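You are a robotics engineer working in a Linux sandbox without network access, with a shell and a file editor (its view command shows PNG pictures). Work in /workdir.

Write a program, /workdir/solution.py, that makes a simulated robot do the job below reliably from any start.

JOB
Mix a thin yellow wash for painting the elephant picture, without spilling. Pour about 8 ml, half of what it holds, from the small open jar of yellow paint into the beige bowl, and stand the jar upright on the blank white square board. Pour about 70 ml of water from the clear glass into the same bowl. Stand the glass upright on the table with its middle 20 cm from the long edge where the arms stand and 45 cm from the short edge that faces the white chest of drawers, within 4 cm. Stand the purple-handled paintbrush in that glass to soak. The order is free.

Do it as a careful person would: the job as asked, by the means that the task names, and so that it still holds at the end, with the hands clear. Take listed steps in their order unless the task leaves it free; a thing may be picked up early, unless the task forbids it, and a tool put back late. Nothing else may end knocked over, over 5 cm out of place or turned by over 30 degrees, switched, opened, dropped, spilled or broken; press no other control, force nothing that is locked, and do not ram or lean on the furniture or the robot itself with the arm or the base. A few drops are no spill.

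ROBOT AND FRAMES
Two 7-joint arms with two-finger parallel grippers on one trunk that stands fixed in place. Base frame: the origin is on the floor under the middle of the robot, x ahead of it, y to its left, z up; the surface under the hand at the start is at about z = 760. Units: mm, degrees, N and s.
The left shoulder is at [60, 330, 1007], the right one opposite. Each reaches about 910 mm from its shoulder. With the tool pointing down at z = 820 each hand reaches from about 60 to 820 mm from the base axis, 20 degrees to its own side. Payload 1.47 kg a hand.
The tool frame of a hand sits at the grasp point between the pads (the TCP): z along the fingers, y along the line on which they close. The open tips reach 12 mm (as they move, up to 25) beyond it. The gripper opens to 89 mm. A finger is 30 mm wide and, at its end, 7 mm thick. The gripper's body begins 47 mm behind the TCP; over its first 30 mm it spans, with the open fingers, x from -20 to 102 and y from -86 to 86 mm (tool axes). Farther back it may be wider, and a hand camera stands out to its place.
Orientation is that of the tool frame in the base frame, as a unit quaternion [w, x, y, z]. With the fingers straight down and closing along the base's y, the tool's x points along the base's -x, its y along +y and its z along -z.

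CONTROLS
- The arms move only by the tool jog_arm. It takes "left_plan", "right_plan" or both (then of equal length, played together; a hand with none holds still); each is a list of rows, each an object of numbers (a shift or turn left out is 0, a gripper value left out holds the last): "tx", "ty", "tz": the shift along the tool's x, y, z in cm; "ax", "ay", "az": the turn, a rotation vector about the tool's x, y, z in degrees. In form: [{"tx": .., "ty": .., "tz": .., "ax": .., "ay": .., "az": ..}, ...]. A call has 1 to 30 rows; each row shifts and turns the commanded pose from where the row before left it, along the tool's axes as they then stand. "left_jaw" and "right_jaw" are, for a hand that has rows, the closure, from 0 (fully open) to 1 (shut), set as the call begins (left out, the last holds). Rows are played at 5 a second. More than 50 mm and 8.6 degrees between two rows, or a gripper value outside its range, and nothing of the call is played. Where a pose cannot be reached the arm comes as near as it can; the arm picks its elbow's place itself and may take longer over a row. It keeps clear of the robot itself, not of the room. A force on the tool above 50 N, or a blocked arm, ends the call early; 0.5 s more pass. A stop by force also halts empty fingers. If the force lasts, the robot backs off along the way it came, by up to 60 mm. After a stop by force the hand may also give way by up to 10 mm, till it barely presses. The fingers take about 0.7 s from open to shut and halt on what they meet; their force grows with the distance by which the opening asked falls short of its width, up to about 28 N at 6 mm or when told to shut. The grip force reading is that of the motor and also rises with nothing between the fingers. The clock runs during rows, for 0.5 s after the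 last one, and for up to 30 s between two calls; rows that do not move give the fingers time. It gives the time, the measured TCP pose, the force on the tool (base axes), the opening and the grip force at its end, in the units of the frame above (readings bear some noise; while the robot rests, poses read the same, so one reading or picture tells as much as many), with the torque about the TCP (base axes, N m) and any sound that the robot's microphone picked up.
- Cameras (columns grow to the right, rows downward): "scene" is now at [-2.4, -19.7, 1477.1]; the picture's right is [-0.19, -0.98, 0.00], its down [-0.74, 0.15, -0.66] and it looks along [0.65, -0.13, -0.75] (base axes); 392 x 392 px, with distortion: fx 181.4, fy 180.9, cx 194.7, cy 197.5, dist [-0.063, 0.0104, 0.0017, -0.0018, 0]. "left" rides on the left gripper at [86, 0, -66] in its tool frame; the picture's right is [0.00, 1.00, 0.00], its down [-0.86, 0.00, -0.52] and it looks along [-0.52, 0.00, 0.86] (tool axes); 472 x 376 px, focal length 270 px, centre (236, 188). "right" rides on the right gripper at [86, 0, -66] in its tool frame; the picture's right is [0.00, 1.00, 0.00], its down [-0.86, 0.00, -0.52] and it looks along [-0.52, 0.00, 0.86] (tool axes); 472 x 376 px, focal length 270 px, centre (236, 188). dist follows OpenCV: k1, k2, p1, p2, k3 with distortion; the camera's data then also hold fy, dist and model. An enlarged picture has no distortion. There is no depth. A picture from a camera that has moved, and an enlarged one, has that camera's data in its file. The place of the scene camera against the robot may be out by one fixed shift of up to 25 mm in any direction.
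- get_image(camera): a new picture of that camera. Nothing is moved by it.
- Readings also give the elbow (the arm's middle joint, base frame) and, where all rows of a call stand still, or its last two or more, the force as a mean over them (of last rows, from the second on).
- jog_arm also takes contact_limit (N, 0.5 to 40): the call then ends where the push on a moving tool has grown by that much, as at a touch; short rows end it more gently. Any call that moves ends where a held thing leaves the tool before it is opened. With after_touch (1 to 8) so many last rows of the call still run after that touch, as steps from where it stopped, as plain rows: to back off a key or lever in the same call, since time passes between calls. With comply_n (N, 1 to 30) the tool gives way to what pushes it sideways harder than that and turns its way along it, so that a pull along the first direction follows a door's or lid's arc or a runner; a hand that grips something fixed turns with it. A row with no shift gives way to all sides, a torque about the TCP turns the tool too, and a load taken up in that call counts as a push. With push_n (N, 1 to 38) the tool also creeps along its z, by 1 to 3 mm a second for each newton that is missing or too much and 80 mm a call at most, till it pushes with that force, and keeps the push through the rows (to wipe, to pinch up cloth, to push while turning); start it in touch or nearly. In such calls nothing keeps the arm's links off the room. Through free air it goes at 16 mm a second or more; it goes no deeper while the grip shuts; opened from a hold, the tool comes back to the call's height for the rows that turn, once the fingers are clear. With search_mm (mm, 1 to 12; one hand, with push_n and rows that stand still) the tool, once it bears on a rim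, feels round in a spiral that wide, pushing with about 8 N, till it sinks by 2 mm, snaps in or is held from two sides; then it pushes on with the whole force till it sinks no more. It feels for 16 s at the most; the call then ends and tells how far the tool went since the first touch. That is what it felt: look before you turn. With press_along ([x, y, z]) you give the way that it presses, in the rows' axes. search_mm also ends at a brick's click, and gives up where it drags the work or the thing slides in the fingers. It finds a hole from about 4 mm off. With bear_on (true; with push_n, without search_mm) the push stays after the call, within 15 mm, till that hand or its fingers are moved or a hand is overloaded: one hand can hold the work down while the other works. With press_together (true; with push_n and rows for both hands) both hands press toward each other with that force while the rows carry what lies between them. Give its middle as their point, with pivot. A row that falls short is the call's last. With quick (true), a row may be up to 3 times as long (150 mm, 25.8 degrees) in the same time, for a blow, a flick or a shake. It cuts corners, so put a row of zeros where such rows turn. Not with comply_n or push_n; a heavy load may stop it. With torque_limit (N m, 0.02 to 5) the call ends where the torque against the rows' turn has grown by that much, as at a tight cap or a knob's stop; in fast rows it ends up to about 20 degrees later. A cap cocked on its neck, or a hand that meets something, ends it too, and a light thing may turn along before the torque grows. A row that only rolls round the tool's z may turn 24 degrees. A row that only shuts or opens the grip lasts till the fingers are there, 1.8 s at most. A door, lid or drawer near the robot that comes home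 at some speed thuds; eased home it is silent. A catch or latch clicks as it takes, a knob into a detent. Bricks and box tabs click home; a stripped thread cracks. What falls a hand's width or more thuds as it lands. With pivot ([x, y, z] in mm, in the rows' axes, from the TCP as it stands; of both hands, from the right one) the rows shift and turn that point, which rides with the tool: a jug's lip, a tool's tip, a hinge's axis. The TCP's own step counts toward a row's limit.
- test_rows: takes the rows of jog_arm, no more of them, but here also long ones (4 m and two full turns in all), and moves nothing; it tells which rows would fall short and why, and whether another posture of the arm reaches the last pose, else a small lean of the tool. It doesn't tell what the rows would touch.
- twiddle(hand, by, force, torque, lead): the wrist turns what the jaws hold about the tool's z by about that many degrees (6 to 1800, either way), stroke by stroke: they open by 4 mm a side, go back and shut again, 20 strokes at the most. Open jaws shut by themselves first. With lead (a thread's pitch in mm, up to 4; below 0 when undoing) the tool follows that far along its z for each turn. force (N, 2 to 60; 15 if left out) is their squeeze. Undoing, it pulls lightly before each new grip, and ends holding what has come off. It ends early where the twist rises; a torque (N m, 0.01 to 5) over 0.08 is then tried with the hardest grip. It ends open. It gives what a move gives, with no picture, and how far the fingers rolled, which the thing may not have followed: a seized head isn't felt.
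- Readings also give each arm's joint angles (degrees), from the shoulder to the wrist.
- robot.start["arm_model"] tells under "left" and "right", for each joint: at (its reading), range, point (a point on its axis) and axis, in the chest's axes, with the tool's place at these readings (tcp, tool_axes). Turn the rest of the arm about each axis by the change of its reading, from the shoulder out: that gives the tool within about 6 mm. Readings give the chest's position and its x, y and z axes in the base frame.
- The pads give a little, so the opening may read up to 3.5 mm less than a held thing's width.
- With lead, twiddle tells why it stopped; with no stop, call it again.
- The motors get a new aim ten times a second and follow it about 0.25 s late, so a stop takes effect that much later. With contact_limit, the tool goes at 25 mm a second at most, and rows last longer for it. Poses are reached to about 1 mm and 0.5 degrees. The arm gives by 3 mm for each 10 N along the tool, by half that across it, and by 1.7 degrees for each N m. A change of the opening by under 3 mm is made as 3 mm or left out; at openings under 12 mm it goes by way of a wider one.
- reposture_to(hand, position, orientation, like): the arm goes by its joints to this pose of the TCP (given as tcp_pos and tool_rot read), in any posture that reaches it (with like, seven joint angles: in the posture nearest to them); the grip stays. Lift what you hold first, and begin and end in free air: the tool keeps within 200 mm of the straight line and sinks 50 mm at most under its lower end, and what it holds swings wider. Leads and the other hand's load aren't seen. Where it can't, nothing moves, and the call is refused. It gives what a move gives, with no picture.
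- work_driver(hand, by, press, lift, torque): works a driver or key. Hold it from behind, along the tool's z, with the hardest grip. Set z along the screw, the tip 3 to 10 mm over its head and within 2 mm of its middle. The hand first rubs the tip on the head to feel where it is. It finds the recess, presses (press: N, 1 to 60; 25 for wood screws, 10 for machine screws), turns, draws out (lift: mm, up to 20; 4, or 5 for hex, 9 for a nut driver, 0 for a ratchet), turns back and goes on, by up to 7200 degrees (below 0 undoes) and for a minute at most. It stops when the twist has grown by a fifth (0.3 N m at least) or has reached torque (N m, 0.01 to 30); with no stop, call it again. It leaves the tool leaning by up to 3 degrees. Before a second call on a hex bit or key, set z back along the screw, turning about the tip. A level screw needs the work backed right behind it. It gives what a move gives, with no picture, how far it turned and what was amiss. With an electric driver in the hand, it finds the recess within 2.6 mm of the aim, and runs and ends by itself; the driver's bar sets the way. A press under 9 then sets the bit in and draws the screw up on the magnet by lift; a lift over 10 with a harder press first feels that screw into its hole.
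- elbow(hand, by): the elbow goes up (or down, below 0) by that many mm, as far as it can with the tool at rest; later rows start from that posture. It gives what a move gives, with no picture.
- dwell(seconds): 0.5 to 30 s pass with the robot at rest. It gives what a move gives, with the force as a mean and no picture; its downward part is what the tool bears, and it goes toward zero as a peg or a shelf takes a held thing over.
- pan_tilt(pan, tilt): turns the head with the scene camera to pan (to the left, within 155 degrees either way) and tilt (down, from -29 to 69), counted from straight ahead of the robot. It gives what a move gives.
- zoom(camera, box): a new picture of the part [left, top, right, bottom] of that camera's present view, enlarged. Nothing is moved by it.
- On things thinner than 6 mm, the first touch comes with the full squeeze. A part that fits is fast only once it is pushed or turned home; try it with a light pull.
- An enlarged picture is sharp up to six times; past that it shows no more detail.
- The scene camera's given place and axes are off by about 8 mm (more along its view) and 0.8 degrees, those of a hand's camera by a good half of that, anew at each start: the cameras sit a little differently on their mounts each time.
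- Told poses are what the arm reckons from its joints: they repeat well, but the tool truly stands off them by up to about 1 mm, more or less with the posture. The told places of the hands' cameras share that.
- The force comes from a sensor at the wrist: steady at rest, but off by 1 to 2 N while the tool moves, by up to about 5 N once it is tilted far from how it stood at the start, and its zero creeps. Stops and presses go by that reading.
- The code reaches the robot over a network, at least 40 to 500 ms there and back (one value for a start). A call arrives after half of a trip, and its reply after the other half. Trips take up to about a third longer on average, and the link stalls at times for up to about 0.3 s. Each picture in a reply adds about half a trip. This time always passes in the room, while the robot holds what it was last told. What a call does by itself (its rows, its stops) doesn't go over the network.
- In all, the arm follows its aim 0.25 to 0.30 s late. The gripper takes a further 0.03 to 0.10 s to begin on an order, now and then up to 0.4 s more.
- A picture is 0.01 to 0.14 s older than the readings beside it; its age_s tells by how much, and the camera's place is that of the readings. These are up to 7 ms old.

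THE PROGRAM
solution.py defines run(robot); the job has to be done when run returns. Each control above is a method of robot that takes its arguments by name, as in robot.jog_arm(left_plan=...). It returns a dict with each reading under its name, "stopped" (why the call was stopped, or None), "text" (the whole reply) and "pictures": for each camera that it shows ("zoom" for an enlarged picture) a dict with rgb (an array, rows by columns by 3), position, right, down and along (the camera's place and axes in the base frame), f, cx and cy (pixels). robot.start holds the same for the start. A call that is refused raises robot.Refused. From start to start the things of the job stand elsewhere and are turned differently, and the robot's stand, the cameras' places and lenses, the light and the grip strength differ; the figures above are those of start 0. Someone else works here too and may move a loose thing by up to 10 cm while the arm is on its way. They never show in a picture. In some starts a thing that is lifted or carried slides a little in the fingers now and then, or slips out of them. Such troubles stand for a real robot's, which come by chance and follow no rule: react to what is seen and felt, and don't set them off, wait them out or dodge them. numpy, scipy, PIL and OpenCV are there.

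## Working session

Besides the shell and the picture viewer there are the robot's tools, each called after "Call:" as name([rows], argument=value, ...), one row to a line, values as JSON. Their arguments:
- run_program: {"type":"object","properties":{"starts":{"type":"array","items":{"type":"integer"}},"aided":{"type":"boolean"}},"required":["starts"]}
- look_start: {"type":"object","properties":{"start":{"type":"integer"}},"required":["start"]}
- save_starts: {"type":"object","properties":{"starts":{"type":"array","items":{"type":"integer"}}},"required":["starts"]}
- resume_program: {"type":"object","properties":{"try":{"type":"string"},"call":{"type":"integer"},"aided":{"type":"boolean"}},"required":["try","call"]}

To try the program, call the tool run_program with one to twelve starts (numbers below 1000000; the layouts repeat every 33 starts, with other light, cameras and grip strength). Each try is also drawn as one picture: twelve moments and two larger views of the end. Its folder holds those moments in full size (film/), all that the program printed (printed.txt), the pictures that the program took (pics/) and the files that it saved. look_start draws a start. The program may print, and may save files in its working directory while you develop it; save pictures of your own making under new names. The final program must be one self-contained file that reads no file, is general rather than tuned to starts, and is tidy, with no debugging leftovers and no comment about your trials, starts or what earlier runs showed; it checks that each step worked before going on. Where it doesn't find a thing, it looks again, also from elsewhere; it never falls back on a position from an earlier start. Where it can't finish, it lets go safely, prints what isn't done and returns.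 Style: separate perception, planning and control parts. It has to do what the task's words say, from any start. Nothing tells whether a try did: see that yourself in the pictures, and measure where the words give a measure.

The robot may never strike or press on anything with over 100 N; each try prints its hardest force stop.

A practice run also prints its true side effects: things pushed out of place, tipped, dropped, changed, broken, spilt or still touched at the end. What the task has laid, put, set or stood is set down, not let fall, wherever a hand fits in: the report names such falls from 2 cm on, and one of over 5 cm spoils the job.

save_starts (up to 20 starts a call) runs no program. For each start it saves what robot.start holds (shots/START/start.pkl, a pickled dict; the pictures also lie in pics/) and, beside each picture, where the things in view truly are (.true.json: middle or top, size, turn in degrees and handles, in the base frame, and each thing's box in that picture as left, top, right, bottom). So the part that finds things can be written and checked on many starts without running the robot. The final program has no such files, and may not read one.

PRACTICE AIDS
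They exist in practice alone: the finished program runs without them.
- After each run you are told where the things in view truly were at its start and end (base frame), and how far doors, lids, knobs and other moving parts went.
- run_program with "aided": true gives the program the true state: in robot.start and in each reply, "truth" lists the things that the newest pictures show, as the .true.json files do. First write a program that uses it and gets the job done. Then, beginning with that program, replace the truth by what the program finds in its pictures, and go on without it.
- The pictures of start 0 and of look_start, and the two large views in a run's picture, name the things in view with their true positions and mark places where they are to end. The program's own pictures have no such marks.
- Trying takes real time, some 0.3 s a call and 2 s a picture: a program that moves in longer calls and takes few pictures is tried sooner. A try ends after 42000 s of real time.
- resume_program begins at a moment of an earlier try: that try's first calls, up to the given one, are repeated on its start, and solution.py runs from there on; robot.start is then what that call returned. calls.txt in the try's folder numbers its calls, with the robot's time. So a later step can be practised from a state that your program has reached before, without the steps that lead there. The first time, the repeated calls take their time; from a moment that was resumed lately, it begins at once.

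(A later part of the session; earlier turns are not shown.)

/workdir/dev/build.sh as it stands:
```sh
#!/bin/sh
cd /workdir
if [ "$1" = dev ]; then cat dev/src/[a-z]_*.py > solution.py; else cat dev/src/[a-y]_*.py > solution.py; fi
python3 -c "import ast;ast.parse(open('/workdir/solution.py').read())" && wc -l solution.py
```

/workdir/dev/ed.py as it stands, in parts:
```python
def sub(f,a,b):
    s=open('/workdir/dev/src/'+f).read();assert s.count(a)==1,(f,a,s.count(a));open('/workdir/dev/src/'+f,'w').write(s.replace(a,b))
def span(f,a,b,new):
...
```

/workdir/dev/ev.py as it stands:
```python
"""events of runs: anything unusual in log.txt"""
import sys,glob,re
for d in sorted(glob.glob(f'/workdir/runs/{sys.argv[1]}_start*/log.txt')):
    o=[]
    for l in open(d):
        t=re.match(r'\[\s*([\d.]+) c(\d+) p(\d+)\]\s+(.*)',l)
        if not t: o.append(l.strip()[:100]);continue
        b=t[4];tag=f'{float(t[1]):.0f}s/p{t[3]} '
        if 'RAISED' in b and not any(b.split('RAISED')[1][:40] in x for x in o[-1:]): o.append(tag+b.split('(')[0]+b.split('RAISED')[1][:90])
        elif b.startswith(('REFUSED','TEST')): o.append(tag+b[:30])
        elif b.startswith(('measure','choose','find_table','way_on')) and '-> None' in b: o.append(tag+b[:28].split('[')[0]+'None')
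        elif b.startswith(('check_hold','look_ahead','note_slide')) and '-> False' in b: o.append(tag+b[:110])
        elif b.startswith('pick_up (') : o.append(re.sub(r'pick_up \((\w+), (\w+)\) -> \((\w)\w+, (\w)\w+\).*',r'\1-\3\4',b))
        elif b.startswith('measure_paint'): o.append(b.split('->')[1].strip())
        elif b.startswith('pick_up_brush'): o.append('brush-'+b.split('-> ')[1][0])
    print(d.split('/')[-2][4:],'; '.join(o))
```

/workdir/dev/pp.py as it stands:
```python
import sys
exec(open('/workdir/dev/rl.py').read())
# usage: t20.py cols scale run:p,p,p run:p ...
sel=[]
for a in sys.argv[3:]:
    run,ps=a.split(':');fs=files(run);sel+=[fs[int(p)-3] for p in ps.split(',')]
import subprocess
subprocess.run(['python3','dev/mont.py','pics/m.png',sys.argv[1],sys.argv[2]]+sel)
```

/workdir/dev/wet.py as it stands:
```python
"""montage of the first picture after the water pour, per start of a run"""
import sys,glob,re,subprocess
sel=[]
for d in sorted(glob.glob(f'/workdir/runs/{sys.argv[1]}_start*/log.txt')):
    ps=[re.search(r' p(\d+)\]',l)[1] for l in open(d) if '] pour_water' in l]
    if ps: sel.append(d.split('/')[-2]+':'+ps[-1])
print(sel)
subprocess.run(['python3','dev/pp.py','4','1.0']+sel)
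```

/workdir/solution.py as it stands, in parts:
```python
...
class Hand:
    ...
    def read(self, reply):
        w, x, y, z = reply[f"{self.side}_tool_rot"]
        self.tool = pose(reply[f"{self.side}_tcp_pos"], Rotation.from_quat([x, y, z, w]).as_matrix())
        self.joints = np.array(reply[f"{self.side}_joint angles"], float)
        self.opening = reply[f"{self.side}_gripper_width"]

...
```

Call:
run_program(starts=[25,26,27,28,8,10], aided=true)

```text
start 25: the program ran to its end; ended at 713 s after 362 calls; force stops 0; side effects: none; picture: runs/029_start25/film.png
truly, at the start (base frame, mm): paint jar middle [623.0, 319.0, 779.0], turned 153.0 degrees; bead bowl middle [419.0, 168.0, 781.0], turned -164.0 degrees; blank board middle [416.0, 397.0, 762.0], turned -177.0 degrees; rinsing glass middle [801.0, -200.0, 803.0], turned -153.0 degrees; craft table top top [620.0, 100.0, 760.0], turned -90.0 degrees; flat paintbrush middle [568.0, -4.0, 767.0], turned 45.0 degrees; tape roll middle [530.0, -87.0, 763.0], turned 96.0 degrees; eraser middle [520.0, -200.0, 766.0], turned -65.0 degrees; pencil middle [634.0, -92.0, 763.0], turned -14.0 degrees; mixing cup middle [650.0, -145.0, 776.0], turned -90.0 degrees; marker cap middle [593.0, 235.0, 766.0], turned 75.0 degrees; elephant picture middle [631.0, 79.0, 762.0], turned -107.0 degrees
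truly, at the end (base frame, mm): paint jar middle [418.0, 399.0, 784.0], turned 131.0 degrees; bead bowl middle [419.0, 168.0, 781.0], turned -164.0 degrees; blank board middle [416.0, 397.0, 762.0], turned -177.0 degrees; rinsing glass middle [411.0, -199.0, 803.0], turned -100.0 degrees; craft table top top [620.0, 100.0, 760.0], turned -90.0 degrees; flat paintbrush middle [389.0, -216.0, 845.0], turned 39.0 degrees
truly, parts that move: dryer switch slides from 0 (shut) to 16 (open) mm: 0 at the start, 0 to 0 on the way, 0 at the end; glue pump slides from 0 (shut) to 13 (open) mm: -0 at the start, -0 to -0 on the way, -0 at the end; shavings drawer slides from 0 (shut) to 52 (open) mm: -0 at the start, -0 to -0 on the way, -0 at the end; painting turntable turns from 0 (shut) to 360 (open) degrees: 0 at the start, 0 to 0 on the way, 0 at the end
Mishap: the glass is no longer where it was.
undone []
paint 7.5 water 75 clock 713 calls 362 pics 114 cpu 66

start 26: the program ran to its end; ended at 741 s after 358 calls; force stops 0; side effects: none; picture: runs/029_start26/film.png
truly, at the start (base frame, mm): paint jar middle [642.0, 185.0, 779.0], turned -43.0 degrees; bead bowl middle [343.0, -49.0, 781.0], turned -14.0 degrees; blank board middle [392.0, 289.0, 762.0], turned 61.0 degrees; rinsing glass middle [838.0, -304.0, 803.0], turned 145.0 degrees; craft table top top [670.0, 0.0, 760.0], turned -90.0 degrees; flat paintbrush middle [618.0, -104.0, 767.0], turned 45.0 degrees; marker cap middle [592.0, 684.0, 766.0], turned 85.0 degrees; marker cap middle [582.0, 710.0, 766.0], turned 92.0 degrees; tape roll middle [580.0, -187.0, 763.0], turned 96.0 degrees; blue marker pen middle [645.0, 680.0, 766.0], turned 85.0 degrees; eraser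 middle [570.0, -300.0, 766.0], turned -65.0 degrees; red marker pen middle [635.0, 712.0, 766.0], turned 92.0 degrees
truly, at the end (base frame, mm): paint jar middle [393.0, 296.0, 784.0], turned -68.0 degrees; bead bowl middle [343.0, -49.0, 781.0], turned -14.0 degrees; blank board middle [392.0, 289.0, 762.0], turned 61.0 degrees; rinsing glass middle [462.0, -296.0, 803.0], turned -174.0 degrees; craft table top top [670.0, 0.0, 760.0], turned -90.0 degrees; flat paintbrush middle [466.0, -268.0, 845.0], turned -100.0 degrees
truly, parts that move: painting turntable turns from 0 (shut) to 360 (open) degrees: 0 at the start, 0 to 0 on the way, 0 at the end; glue pump slides from 0 (shut) to 13 (open) mm: -0 at the start, -0 to -0 on the way, -0 at the end; dryer switch slides from 0 (shut) to 16 (open) mm: -0 at the start, -0 to -0 on the way, -0 at the end; shavings drawer slides from 0 (shut) to 52 (open) mm: -0 at the start, -0 to -0 on the way, -0 at the end
Mishap: the glass is no longer where it was.
undone []
paint 7.1 water 77 clock 741 calls 358 pics 114 cpu 69

start 27: the program ran to its end; ended at 758 s after 380 calls; force stops 0; side effects: none; picture: runs/029_start27/film.png
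truly, at the start (base frame, mm): paint jar middle [715.0, 19.0, 779.0], turned -40.0 degrees; bead bowl middle [384.0, 138.0, 781.0], turned -22.0 degrees; blank board middle [391.0, 343.0, 762.0], turned 52.0 degrees; rinsing glass middle [776.0, -88.0, 803.0], turned 179.0 degrees; craft table top top [620.0, 100.0, 760.0], turned -90.0 degrees; flat paintbrush middle [568.0, -3.0, 767.0], turned 45.0 degrees; eraser middle [520.0, -200.0, 766.0], turned -65.0 degrees; tape roll middle [530.0, -87.0, 763.0], turned 96.0 degrees; marker cap middle [593.0, 235.0, 766.0], turned 75.0 degrees
truly, at the end (base frame, mm): paint jar middle [392.0, 348.0, 784.0], turned -55.0 degrees; bead bowl middle [384.0, 138.0, 781.0], turned -22.0 degrees; blank board middle [391.0, 343.0, 762.0], turned 51.0 degrees; rinsing glass middle [411.0, -199.0, 803.0], turned 120.0 degrees; craft table top top [620.0, 100.0, 760.0], turned -90.0 degrees; flat paintbrush middle [389.0, -218.0, 845.0], turned 41.0 degrees
truly, parts that move: dryer switch slides from 0 (shut) to 16 (open) mm: -0 at the start, -0 to -0 on the way, -0 at the end; glue pump slides from 0 (shut) to 13 (open) mm: -0 at the start, -0 to -0 on the way, -0 at the end; shavings drawer slides from 0 (shut) to 52 (open) mm: -0 at the start, -0 to -0 on the way, -0 at the end
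Mishap: the glass is no longer where it was.
undone []
paint 7.7 water 71 clock 758 calls 380 pics 114 cpu 76

start 28: the program ran to its end; ended at 749 s after 364 calls; force stops 0; side effects: none; picture: runs/029_start28/film.png
truly, at the start (base frame, mm): paint jar middle [639.0, 303.0, 779.0], turned 135.0 degrees; bead bowl middle [343.0, -66.0, 781.0], turned -8.0 degrees; blank board middle [437.0, 239.0, 762.0], turned 19.0 degrees; rinsing glass middle [799.0, -130.0, 803.0], turned 38.0 degrees; craft table top top [620.0, 100.0, 760.0], turned -90.0 degrees; flat paintbrush middle [568.0, -4.0, 767.0], turned 45.0 degrees; eraser middle [520.0, -200.0, 766.0], turned -65.0 degrees; tape roll middle [530.0, -87.0, 763.0], turned 96.0 degrees; mixing cup middle [650.0, -145.0, 776.0], turned -90.0 degrees; pencil middle [634.0, -92.0, 763.0], turned -14.0 degrees; dryer switch middle [676.0, -335.0, 810.0], slid to -0.0 (shut 0.0, open 16.0); craft dryer middle [669.0, -333.0, 783.0], turned 160.0 degrees; colouring pencil middle [571.0, -423.0, 763.0], turned -2.0 degrees; marker cap middle [542.0, 784.0, 766.0], turned 85.0 degrees; elephant picture middle [631.0, 79.0, 762.0], turned -107.0 degrees; stick-on mirror middle [532.0, 419.0, 762.0], turned -90.0 degrees
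truly, at the end (base frame, mm): paint jar middle [441.0, 245.0, 784.0], turned 103.0 degrees; bead bowl middle [343.0, -66.0, 781.0], turned -8.0 degrees; blank board middle [437.0, 239.0, 762.0], turned 19.0 degrees; rinsing glass middle [414.0, -197.0, 803.0], turned 100.0 degrees; craft table top top [620.0, 100.0, 760.0], turned -90.0 degrees; flat paintbrush middle [393.0, -217.0, 845.0], turned 41.0 degrees
truly, parts that move: dryer switch slides from 0 (shut) to 16 (open) mm: -0 at the start, -0 to -0 on the way, -0 at the end; glue pump slides from 0 (shut) to 13 (open) mm: -0 at the start, -0 to -0 on the way, -0 at the end; shavings drawer slides from 0 (shut) to 52 (open) mm: -0 at the start, -0 to -0 on the way, -0 at the end
Mishap: the glass is no longer where it was.
undone []
paint 8.0 water 72 clock 749 calls 364 pics 114 cpu 68

start 8: the program ran to its end; ended at 710 s after 374 calls; force stops 0; side effects: none; picture: runs/029_start8/film.png
truly, at the start (base frame, mm): paint jar middle [705.0, 312.0, 779.0], turned -112.0 degrees; bead bowl middle [368.0, 11.0, 781.0], turned -105.0 degrees; blank board middle [413.0, 306.0, 762.0], turned 107.0 degrees; rinsing glass middle [845.0, -147.0, 803.0], turned 94.0 degrees; craft table top top [670.0, 100.0, 760.0], turned -90.0 degrees; flat paintbrush middle [618.0, -4.0, 767.0], turned 45.0 degrees; eraser middle [570.0, -200.0, 766.0], turned -65.0 degrees; marker cap middle [592.0, 784.0, 766.0], turned 85.0 degrees; tape roll middle [580.0, -87.0, 763.0], turned 96.0 degrees; marker cap middle [582.0, 810.0, 766.0], turned 92.0 degrees; stick-on mirror middle [582.0, 418.0, 762.0], turned -90.0 degrees; stick-on mirror middle [609.0, 424.0, 762.0], turned -90.0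 degrees; backing card middle [600.0, 400.0, 760.0], turned -78.0 degrees
truly, at the end (base frame, mm): paint jar middle [412.0, 310.0, 784.0], turned -147.0 degrees; bead bowl middle [368.0, 11.0, 781.0], turned -105.0 degrees; blank board middle [413.0, 306.0, 762.0], turned 107.0 degrees; rinsing glass middle [461.0, -201.0, 803.0], turned 138.0 degrees; craft table top top [670.0, 100.0, 760.0], turned -90.0 degrees; flat paintbrush middle [468.0, -229.0, 845.0], turned 100.0 degrees
truly, parts that move: glue pump slides from 0 (shut) to 13 (open) mm: -0 at the start, -0 to -0 on the way, -0 at the end; shavings drawer slides from 0 (shut) to 52 (open) mm: -0 at the start, -0 to -0 on the way, -0 at the end; dryer switch slides from 0 (shut) to 16 (open) mm: -0 at the start, -0 to -0 on the way, -0 at the end
Mishap: the glass is no longer where it was.
undone []
paint 8.4 water 76 clock 710 calls 374 pics 114 cpu 65

start 10: the program ran to its end; ended at 831 s after 367 calls; force stops 0; side effects: none; picture: runs/029_start10/film.png
truly, at the start (base frame, mm): paint jar middle [647.0, 324.0, 779.0], turned 15.0 degrees; bead bowl middle [357.0, 3.0, 781.0], turned -133.0 degrees; blank board middle [461.0, 358.0, 762.0], turned -82.0 degrees; rinsing glass middle [843.0, -219.0, 803.0], turned -173.0 degrees; craft table top top [670.0, 100.0, 760.0], turned -90.0 degrees; flat paintbrush middle [618.0, -4.0, 767.0], turned 45.0 degrees; eraser middle [570.0, -200.0, 766.0], turned -65.0 degrees; tape roll middle [580.0, -87.0, 763.0], turned 96.0 degrees
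truly, at the end (base frame, mm): paint jar middle [458.0, 359.0, 784.0], turned 8.0 degrees; bead bowl middle [357.0, 3.0, 781.0], turned -133.0 degrees; blank board middle [461.0, 358.0, 762.0], turned -82.0 degrees; rinsing glass middle [458.0, -200.0, 803.0], turned -125.0 degrees; craft table top top [670.0, 100.0, 760.0], turned -90.0 degrees; flat paintbrush middle [466.0, -228.0, 846.0], turned 102.0 degrees
truly, parts that move: glue pump slides from 0 (shut) to 13 (open) mm: -0 at the start, -0 to -0 on the way, -0 at the end; dryer switch slides from 0 (shut) to 16 (open) mm: -0 at the start, -0 to -0 on the way, -0 at the end; shavings drawer slides from 0 (shut) to 52 (open) mm: -0 at the start, -0 to -0 on the way, -0 at the end
Mishap: the glass is no longer where it was.
undone []
paint 7.8 water 70 clock 831 calls 367 pics 114 cpu 68
```

```bash
cd /workdir && dev/build.sh; python3 dev/ev.py 029 | sed 's/measure //g; s/[0-9]*s\/p[0-9]* //g; s/ | true[^;]*//g' | cut -c1-520; grep -E "tilt_that|check_hold \(\w+, glass" runs/029_start2[57]/log.txt | cut -c1-130 | head -24; python3 dev/wet.py 029
```

```text
1860 solution.py
start10 measure_jar (Picture, None; (left, jar, None; measure_jar (Picture, None; (left, jar, None; jar-lT; look_ahead (left, bowl) -> False ; 2.29; 7.80; look_ahead (left, board) -> False ; (right, glass, None; glass-rT; look_ahead (right, bowl) -> False ; brush-l; stand_brush  Trouble('the glass is no longer where it was'); measure_standing_brush (PictNone; brush-r
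start25 measure_jar (Picture, None; (left, jar, None; measure_jar (Picture, None; (left, jar, None; jar-lT; look_ahead (left, bowl) -> False ; 2.08; 7.55; look_ahead (left, board) -> False ; measure_glass (Picture, None; (right, glass, None; glass-rT; look_ahead (right, bowl) -> False ; brush-l; stand_brush  Trouble('the glass is no longer where it was'); measure_standing_brush (PictNone; brush-l
start26 measure_jar (Picture, None; (left, jar, None; measure_jar (Picture, None; (left, jar, None; jar-lT; look_ahead (left, bowl) -> False ; 2.28; 7.05; look_ahead (left, board) -> False ; (right, glass, None; glass-rT; look_ahead (right, bowl) -> False ; brush-r; stand_brush  Trouble('the glass is no longer where it was'); measure_standing_brush (PictNone; brush-r
start27 measure_jar (Picture, None; (left, jar, None; measure_jar (Picture, None; (right, jar, None; jar-lT; look_ahead (left, bowl) -> False ; 1.77; 7.70; look_ahead (left, board) -> False ; (left, glass, None; glass-lT; look_ahead (left, bowl) -> False ; (left, brush, None; brush-l; stand_brush  Trouble('the glass is no longer where it was'); measure_standing_brush (PictNone; brush-l
start28 measure_jar (Picture, None; (left, jar, None; measure_jar (Picture, None; (left, jar, None; jar-lT; look_ahead (left, bowl) -> False ; 1.48; 8.03; look_ahead (left, board) -> False ; (right, glass, None; glass-rT; look_ahead (right, bowl) -> False ; brush-l; stand_brush  Trouble('the glass is no longer where it was'); measure_standing_brush (PictNone; brush-l
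start8 measure_jar (Picture, None; (left, jar, None; measure_jar (Picture, None; (left, jar, None; jar-lT; look_ahead (left, bowl) -> False ; 1.84; 8.40; look_ahead (left, board) -> False ; (right, glass, None; glass-rT; look_ahead (right, bowl) -> False ; (left, brush, None; brush-l; stand_brush  Trouble('the glass is no longer where it was'); measure_standing_brush (PictNone; brush-r
runs/029_start25/log.txt:[ 318.0 c161 p55] check_hold (right, glass) -> True  | true [409.0, 6.0, 873.0] tilt 0
runs/029_start25/log.txt:[ 321.3 c165 p57] check_hold (right, glass) -> True  | true [481.0, 32.0, 874.0] tilt 0
runs/029_start25/log.txt:[ 327.8 c168 p59] tilt_that_leaves (56.69) -> 62.40 
runs/029_start25/log.txt:[ 327.8 c168 p59] tilt_that_leaves (126.69) -> 44.86 
runs/029_start25/log.txt:[ 342.6 c173 p60] check_hold (right, glass) -> True  | true [480.0, 29.0, 874.0] tilt 0
runs/029_start25/log.txt:[ 342.6 c173 p60] tilt_that_leaves (74.24) -> 57.80 
runs/029_start25/log.txt:[ 342.6 c175 p61] check_hold (right, glass) -> True  | true [480.0, 29.0, 874.0] tilt 0
runs/029_start25/log.txt:[ 350.3 c178 p63] tilt_that_leaves (56.69) -> 62.40 
runs/029_start25/log.txt:[ 350.3 c178 p63] tilt_that_leaves (74.24) -> 57.80 
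runs/029_start25/log.txt:[ 365.8 c183 p64] check_hold (right, glass) -> True  | true [480.0, 28.0, 873.0] tilt 0
runs/029_start25/log.txt:[ 374.0 c187 p65] check_hold (right, glass) -> True  | true [460.0, -308.0, 862.0] tilt 0
runs/029_start27/log.txt:[ 351.4 c174 p55] check_hold (left, glass) -> True  | true [503.0, 348.0, 873.0] tilt 0
runs/029_start27/log.txt:[ 354.8 c178 p57] check_hold (left, glass) -> True  | true [483.0, 256.0, 873.0] tilt 1
runs/029_start27/log.txt:[ 361.2 c181 p59] tilt_that_leaves (57.52) -> 62.17 
runs/029_start27/log.txt:[ 361.2 c181 p59] tilt_that_leaves (127.52) -> 44.63 
runs/029_start27/log.txt:[ 375.8 c186 p60] check_hold (left, glass) -> True  | true [482.0, 256.0, 873.0] tilt 1
runs/029_start27/log.txt:[ 375.8 c186 p60] tilt_that_leaves (72.01) -> 58.36 
runs/029_start27/log.txt:[ 379.4 c190 p61] check_hold (left, glass) -> True  | true [483.0, 255.0, 873.0] tilt 1
runs/029_start27/log.txt:[ 385.8 c193 p63] tilt_that_leaves (57.52) -> 62.17 
runs/029_start27/log.txt:[ 385.8 c193 p63] tilt_that_leaves (73.50) -> 57.99 
runs/029_start27/log.txt:[ 400.9 c198 p64] check_hold (left, glass) -> True  | true [481.0, 255.0, 873.0] tilt 0
runs/029_start27/log.txt:[ 410.8 c203 p65] check_hold (left, glass) -> True  | true [487.0, -106.0, 862.0] tilt 1
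['029_start10:64', '029_start25:64', '029_start26:64', '029_start27:64', '029_start28:64', '029_start8:64']
```

View /workdir/pics/m.png

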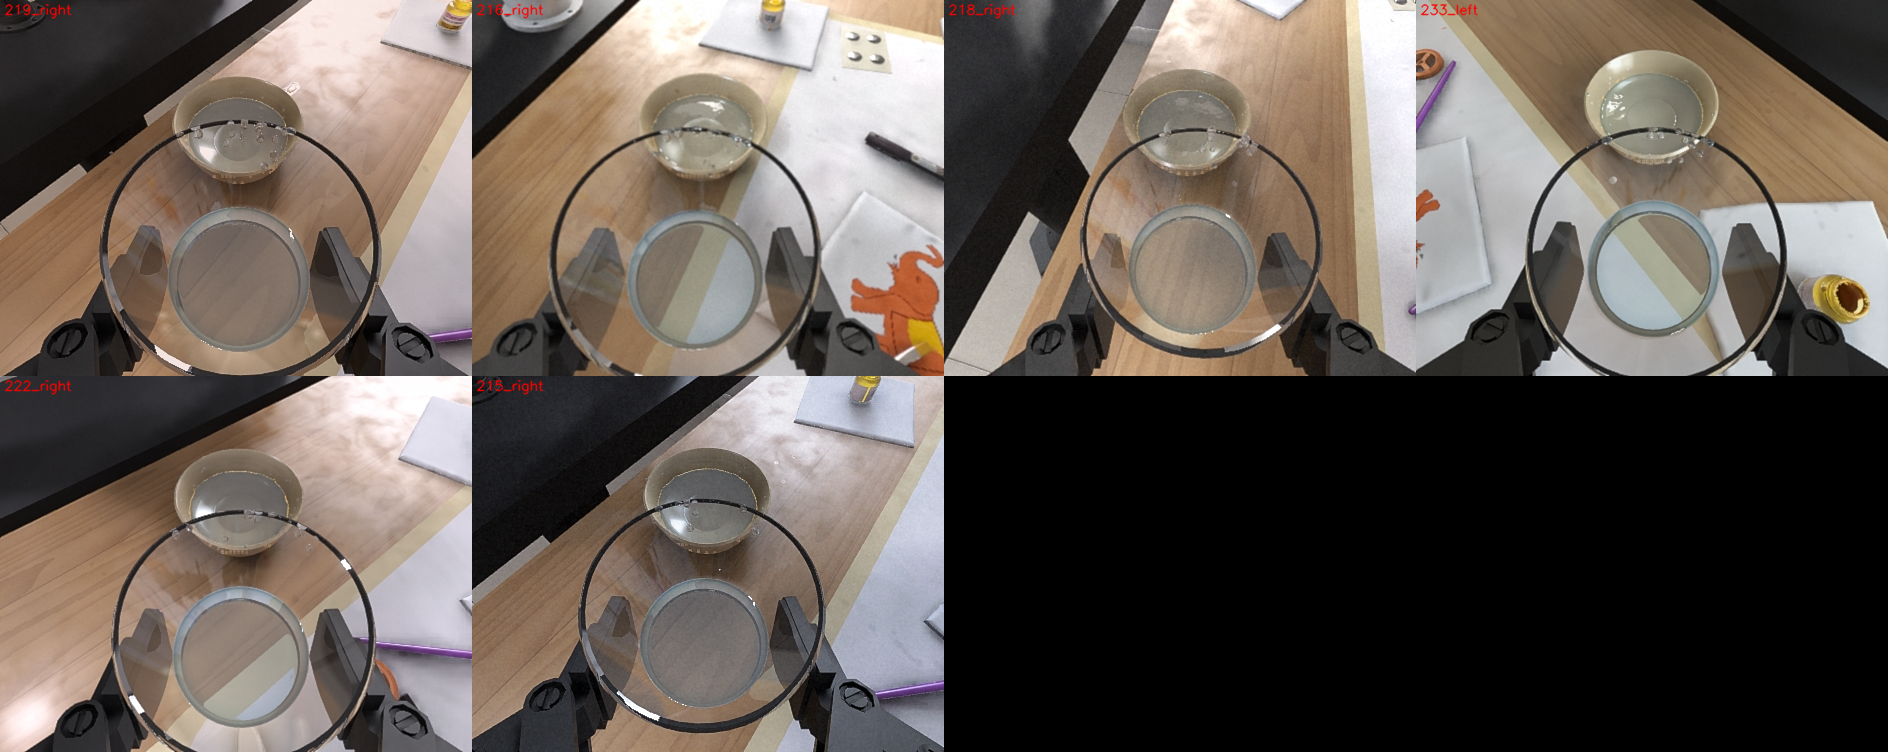

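```bash
cd /workdir && awk 'length>120{print FILENAME":"FNR": "$0}' dev/src/[a-i]_*.py | sed 's#dev/src/##' ; python3 - <<'EOF'
import ast,re,collections
src=open('/workdir/solution.py').read();t=ast.parse(src)
words=collections.Counter(re.findall(r'[A-Za-z_]\w*',src))
names=set()
for n in ast.walk(t):
    if isinstance(n,(ast.FunctionDef,ast.ClassDef)): names.add(n.name)
    if isinstance(n,ast.Name) and isinstance(n.ctx,ast.Store): names.add(n.id)
    if isinstance(n,ast.Attribute) and isinstance(n.ctx,ast.Store): names.add(n.attr)
    if isinstance(n,ast.alias): names.add(n.asname or n.name)
    if isinstance(n,ast.arg): names.add(n.arg)
print('once:',[n for n in names if words[n]<2])
for f in ast.walk(t):
    if isinstance(f,ast.FunctionDef):
        st={n.id for n in ast.walk(f) if isinstance(n,ast.Name) and isinstance(n.ctx,ast.Store)}|{a.arg for a in f.args.args}
        ld={n.id for n in ast.walk(f) if isinstance(n,ast.Name) and isinstance(n.ctx,ast.Load)}
        if st-ld-{'_','self'}: print(f.name,st-ld-{'_','self'})
EOF
python3 -m black --version 2>&1 | head -1; wc -l dev/src/*.py solution.py
```

```text
b_camera.py:83:             profiles = sample(brightest, places[:, None] + np.arange(-reach, reach + 0.1, 0.25)[:, None] * normals[:, None])
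c_find.py:111:     rival = reduce(np.minimum, (np.where(np.abs(height - best) > 20.0, cost, np.inf) for height, cost in zip(heights, costs)))
c_find.py:176:     """The middle of the blank board's top: a square of its size, seen on three sides at least, and plain white inside."""
d_fit.py:55:     """A rough frame for the glass's rim: the expected one if it fits, else wherever it has slid to between the fingers."""
d_fit.py:80:         inside, outside = (picture.at(warmth, np.float32(middles)[:, None] + (radii + shift) * flat) for shift in (-0.8, 0.8))
d_fit.py:109:     """The held glass's frame, turned between the fingers until the far edge of its floor fits; the guess if none shows."""
d_fit.py:184:     """Distances from the lying brush's tip at which to take it, those with the plainest ground for the fingers first."""
e_kin.py:168:             foot = tilted(self.places["glass"] - GLASS_DEPTH * UP - 22.0 * heading(self.brush_yaw), self.brush_yaw, 35.0)
f_plan.py:89:         self.heights = np.maximum(overhang * np.tan(wall), 10.0) + np.interp(self.tilts, (0.0, 25.0, 45.0), (30.0, 20.0, 6.0))
f_plan.py:135:         """A cost for postures near the other arm or the trunk, or with the wrist low over things or the elbow far back."""
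f_plan.py:150:         path = between(moved(start, -SAG * UP), moved(end, -SAG * UP), np.linspace(0, 1, int(length / 15 + angle / 6) + 2))
f_plan.py:208:                 yield Leg(carry, poses, yaw, math.inf if blocked else pour.heights[-4] / 60.0 + carry[0][2, 3] / 150.0 - 5.5)
f_plan.py:217:                 cost = self.nearness([tool, above], gripper_points(vessel.opening)) + self.nearness([moved(tool, 4.0 * UP)], shape)
f_plan.py:221:                     yield Leg(self.carry(plan.tool, approach, shape), [above, tool, raised_to(tool, TRANSIT - 40.0), above],
f_plan.py:226:         """Plans that go down over the brush's handle, at one of these distances from its tip, if the arm also reaches the glass."""
f_plan.py:230:             yield Leg([hover], [tool, hover], 0.0, self.nearness([moved(tool, 12.0 * UP), hover], gripper_points(BRUSH_OPENING)))
f_plan.py:235:                                         [np.linalg.inv(brush) @ tool for tool in tools], 0.5 * np.arange(len(tools))), grasp)
f_plan.py:236:         return [replace(plan, cost=plan.cost + later.cost) for plan in plans[:1] for later in self.insertions(glass, plan.hold)[:1]]
f_plan.py:245:         tools = [raised_to(insertion_poses(glass, yaw, hold)[0], BRUSH_TRANSIT) for yaw in np.arange(-180.0, 180.0, 20.0)]
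f_plan.py:250:         views = [(abs(turn) / 40.0 + abs(elevation - 35.0) / 25.0, viewpoint(target, yaw + side + turn, elevation, distance))
g_hand.py:102:             if self.play([between(path[leg], path[leg + 1], [mark - leg])[0] for leg, mark in zip(legs, marks)], **options):
g_hand.py:131:         """Takes note that the load is seen at this frame; tells whether it has stayed near enough for the grasp to be good."""
g_hand.py:155:         self.follow([above, pose(above[:3, 3], turn @ origin[:3, :3]), raised_to(origin, TRANSIT), moved(origin, 35.0 * UP)])
g_hand.py:200:         half = lens.size * np.clip(radius * lens.focal / apply(np.linalg.inv(lens.mount), local)[2] / lens.size[1], 0.09, 0.5)
h_scout.py:46:         for shift in ((0.0, 0.0, 0.0), (0.0, math.copysign(60.0, hand.rest[1, 3] - start[1, 3]), 0.0), (-60.0, 0.0, 0.0)):
h_scout.py:56:                         if self.visit(hand, np.array([x + shift, y + shift, TABLE]), (elevation, elevation - 9.0), 450.0)]
i_job.py:56:         """A grasp to pour with or, where that is awkward, one that only brings the vessel to its place for a new grasp."""
i_job.py:95:         """Measures how the upright vessel sits in the fingers, and the glass's water; tells whether the grasp is still good."""
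i_job.py:145:         """Leaves the vessel over the bowl, tipped short of pouring, and gives the way to tip it on; None if it needs a new grasp."""
once: []
python3.13: No module named black
   125 dev/src/a_head.py
   141 dev/src/b_camera.py
   249 dev/src/c_find.py
   191 dev/src/d_fit.py
   170 dev/src/e_kin.py
   263 dev/src/f_plan.py
   203 dev/src/g_hand.py
   161 dev/src/h_scout.py
   357 dev/src/i_job.py
    94 dev/src/z_dev.py
  1860 solution.py
  3814 total
```

```bash
cd /workdir; cat dev/build.sh; wc -l dev/src/*.py solution.py; awk 'length>120{print FILENAME":"FNR": "$0}' dev/src/[a-i]_*.py; ls runs | tail -5; free -g; nproc
```

```text
#!/bin/sh
cd /workdir
if [ "$1" = dev ]; then cat dev/src/[a-z]_*.py > solution.py; else cat dev/src/[a-y]_*.py > solution.py; fi
python3 -c "import ast;ast.parse(open('/workdir/solution.py').read())" && wc -l solution.py
   125 dev/src/a_head.py
   141 dev/src/b_camera.py
   249 dev/src/c_find.py
   191 dev/src/d_fit.py
   170 dev/src/e_kin.py
   263 dev/src/f_plan.py
   203 dev/src/g_hand.py
   161 dev/src/h_scout.py
   357 dev/src/i_job.py
    94 dev/src/z_dev.py
  1860 solution.py
  3814 total
dev/src/b_camera.py:83:             profiles = sample(brightest, places[:, None] + np.arange(-reach, reach + 0.1, 0.25)[:, None] * normals[:, None])
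dev/src/c_find.py:111:     rival = reduce(np.minimum, (np.where(np.abs(height - best) > 20.0, cost, np.inf) for height, cost in zip(heights, costs)))
dev/src/c_find.py:176:     """The middle of the blank board's top: a square of its size, seen on three sides at least, and plain white inside."""
dev/src/d_fit.py:55:     """A rough frame for the glass's rim: the expected one if it fits, else wherever it has slid to between the fingers."""
dev/src/d_fit.py:80:         inside, outside = (picture.at(warmth, np.float32(middles)[:, None] + (radii + shift) * flat) for shift in (-0.8, 0.8))
dev/src/d_fit.py:109:     """The held glass's frame, turned between the fingers until the far edge of its floor fits; the guess if none shows."""
dev/src/d_fit.py:184:     """Distances from the lying brush's tip at which to take it, those with the plainest ground for the fingers first."""
dev/src/e_kin.py:168:             foot = tilted(self.places["glass"] - GLASS_DEPTH * UP - 22.0 * heading(self.brush_yaw), self.brush_yaw, 35.0)
dev/src/f_plan.py:89:         self.heights = np.maximum(overhang * np.tan(wall), 10.0) + np.interp(self.tilts, (0.0, 25.0, 45.0), (30.0, 20.0, 6.0))
dev/src/f_plan.py:135:         """A cost for postures near the other arm or the trunk, or with the wrist low over things or the elbow far back."""
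dev/src/f_plan.py:150:         path = between(moved(start, -SAG * UP), moved(end, -SAG * UP), np.linspace(0, 1, int(length / 15 + angle / 6) + 2))
dev/src/f_plan.py:208:                 yield Leg(carry, poses, yaw, math.inf if blocked else pour.heights[-4] / 60.0 + carry[0][2, 3] / 150.0 - 5.5)
dev/src/f_plan.py:217:                 cost = self.nearness([tool, above], gripper_points(vessel.opening)) + self.nearness([moved(tool, 4.0 * UP)], shape)
dev/src/f_plan.py:221:                     yield Leg(self.carry(plan.tool, approach, shape), [above, tool, raised_to(tool, TRANSIT - 40.0), above],
dev/src/f_plan.py:226:         """Plans that go down over the brush's handle, at one of these distances from its tip, if the arm also reaches the glass."""
dev/src/f_plan.py:230:             yield Leg([hover], [tool, hover], 0.0, self.nearness([moved(tool, 12.0 * UP), hover], gripper_points(BRUSH_OPENING)))
dev/src/f_plan.py:235:                                         [np.linalg.inv(brush) @ tool for tool in tools], 0.5 * np.arange(len(tools))), grasp)
dev/src/f_plan.py:236:         return [replace(plan, cost=plan.cost + later.cost) for plan in plans[:1] for later in self.insertions(glass, plan.hold)[:1]]
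dev/src/f_plan.py:245:         tools = [raised_to(insertion_poses(glass, yaw, hold)[0], BRUSH_TRANSIT) for yaw in np.arange(-180.0, 180.0, 20.0)]
dev/src/f_plan.py:250:         views = [(abs(turn) / 40.0 + abs(elevation - 35.0) / 25.0, viewpoint(target, yaw + side + turn, elevation, distance))
dev/src/g_hand.py:102:             if self.play([between(path[leg], path[leg + 1], [mark - leg])[0] for leg, mark in zip(legs, marks)], **options):
dev/src/g_hand.py:131:         """Takes note that the load is seen at this frame; tells whether it has stayed near enough for the grasp to be good."""
dev/src/g_hand.py:155:         self.follow([above, pose(above[:3, 3], turn @ origin[:3, :3]), raised_to(origin, TRANSIT), moved(origin, 35.0 * UP)])
dev/src/g_hand.py:200:         half = lens.size * np.clip(radius * lens.focal / apply(np.linalg.inv(lens.mount), local)[2] / lens.size[1], 0.09, 0.5)
dev/src/h_scout.py:46:         for shift in ((0.0, 0.0, 0.0), (0.0, math.copysign(60.0, hand.rest[1, 3] - start[1, 3]), 0.0), (-60.0, 0.0, 0.0)):
dev/src/h_scout.py:56:                         if self.visit(hand, np.array([x + shift, y + shift, TABLE]), (elevation, elevation - 9.0), 450.0)]
dev/src/i_job.py:56:         """A grasp to pour with or, where that is awkward, one that only brings the vessel to its place for a new grasp."""
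dev/src/i_job.py:95:         """Measures how the upright vessel sits in the fingers, and the glass's water; tells whether the grasp is still good."""
dev/src/i_job.py:145:         """Leaves the vessel over the bowl, tipped short of pouring, and gives the way to tip it on; None if it needs a new grasp."""
029_start25
029_start26
029_start27
029_start28
029_start8
               total        used        free      shared  buff/cache   available
Mem:               3           0           3           0           0           3
Swap:              0           0           0
2
```

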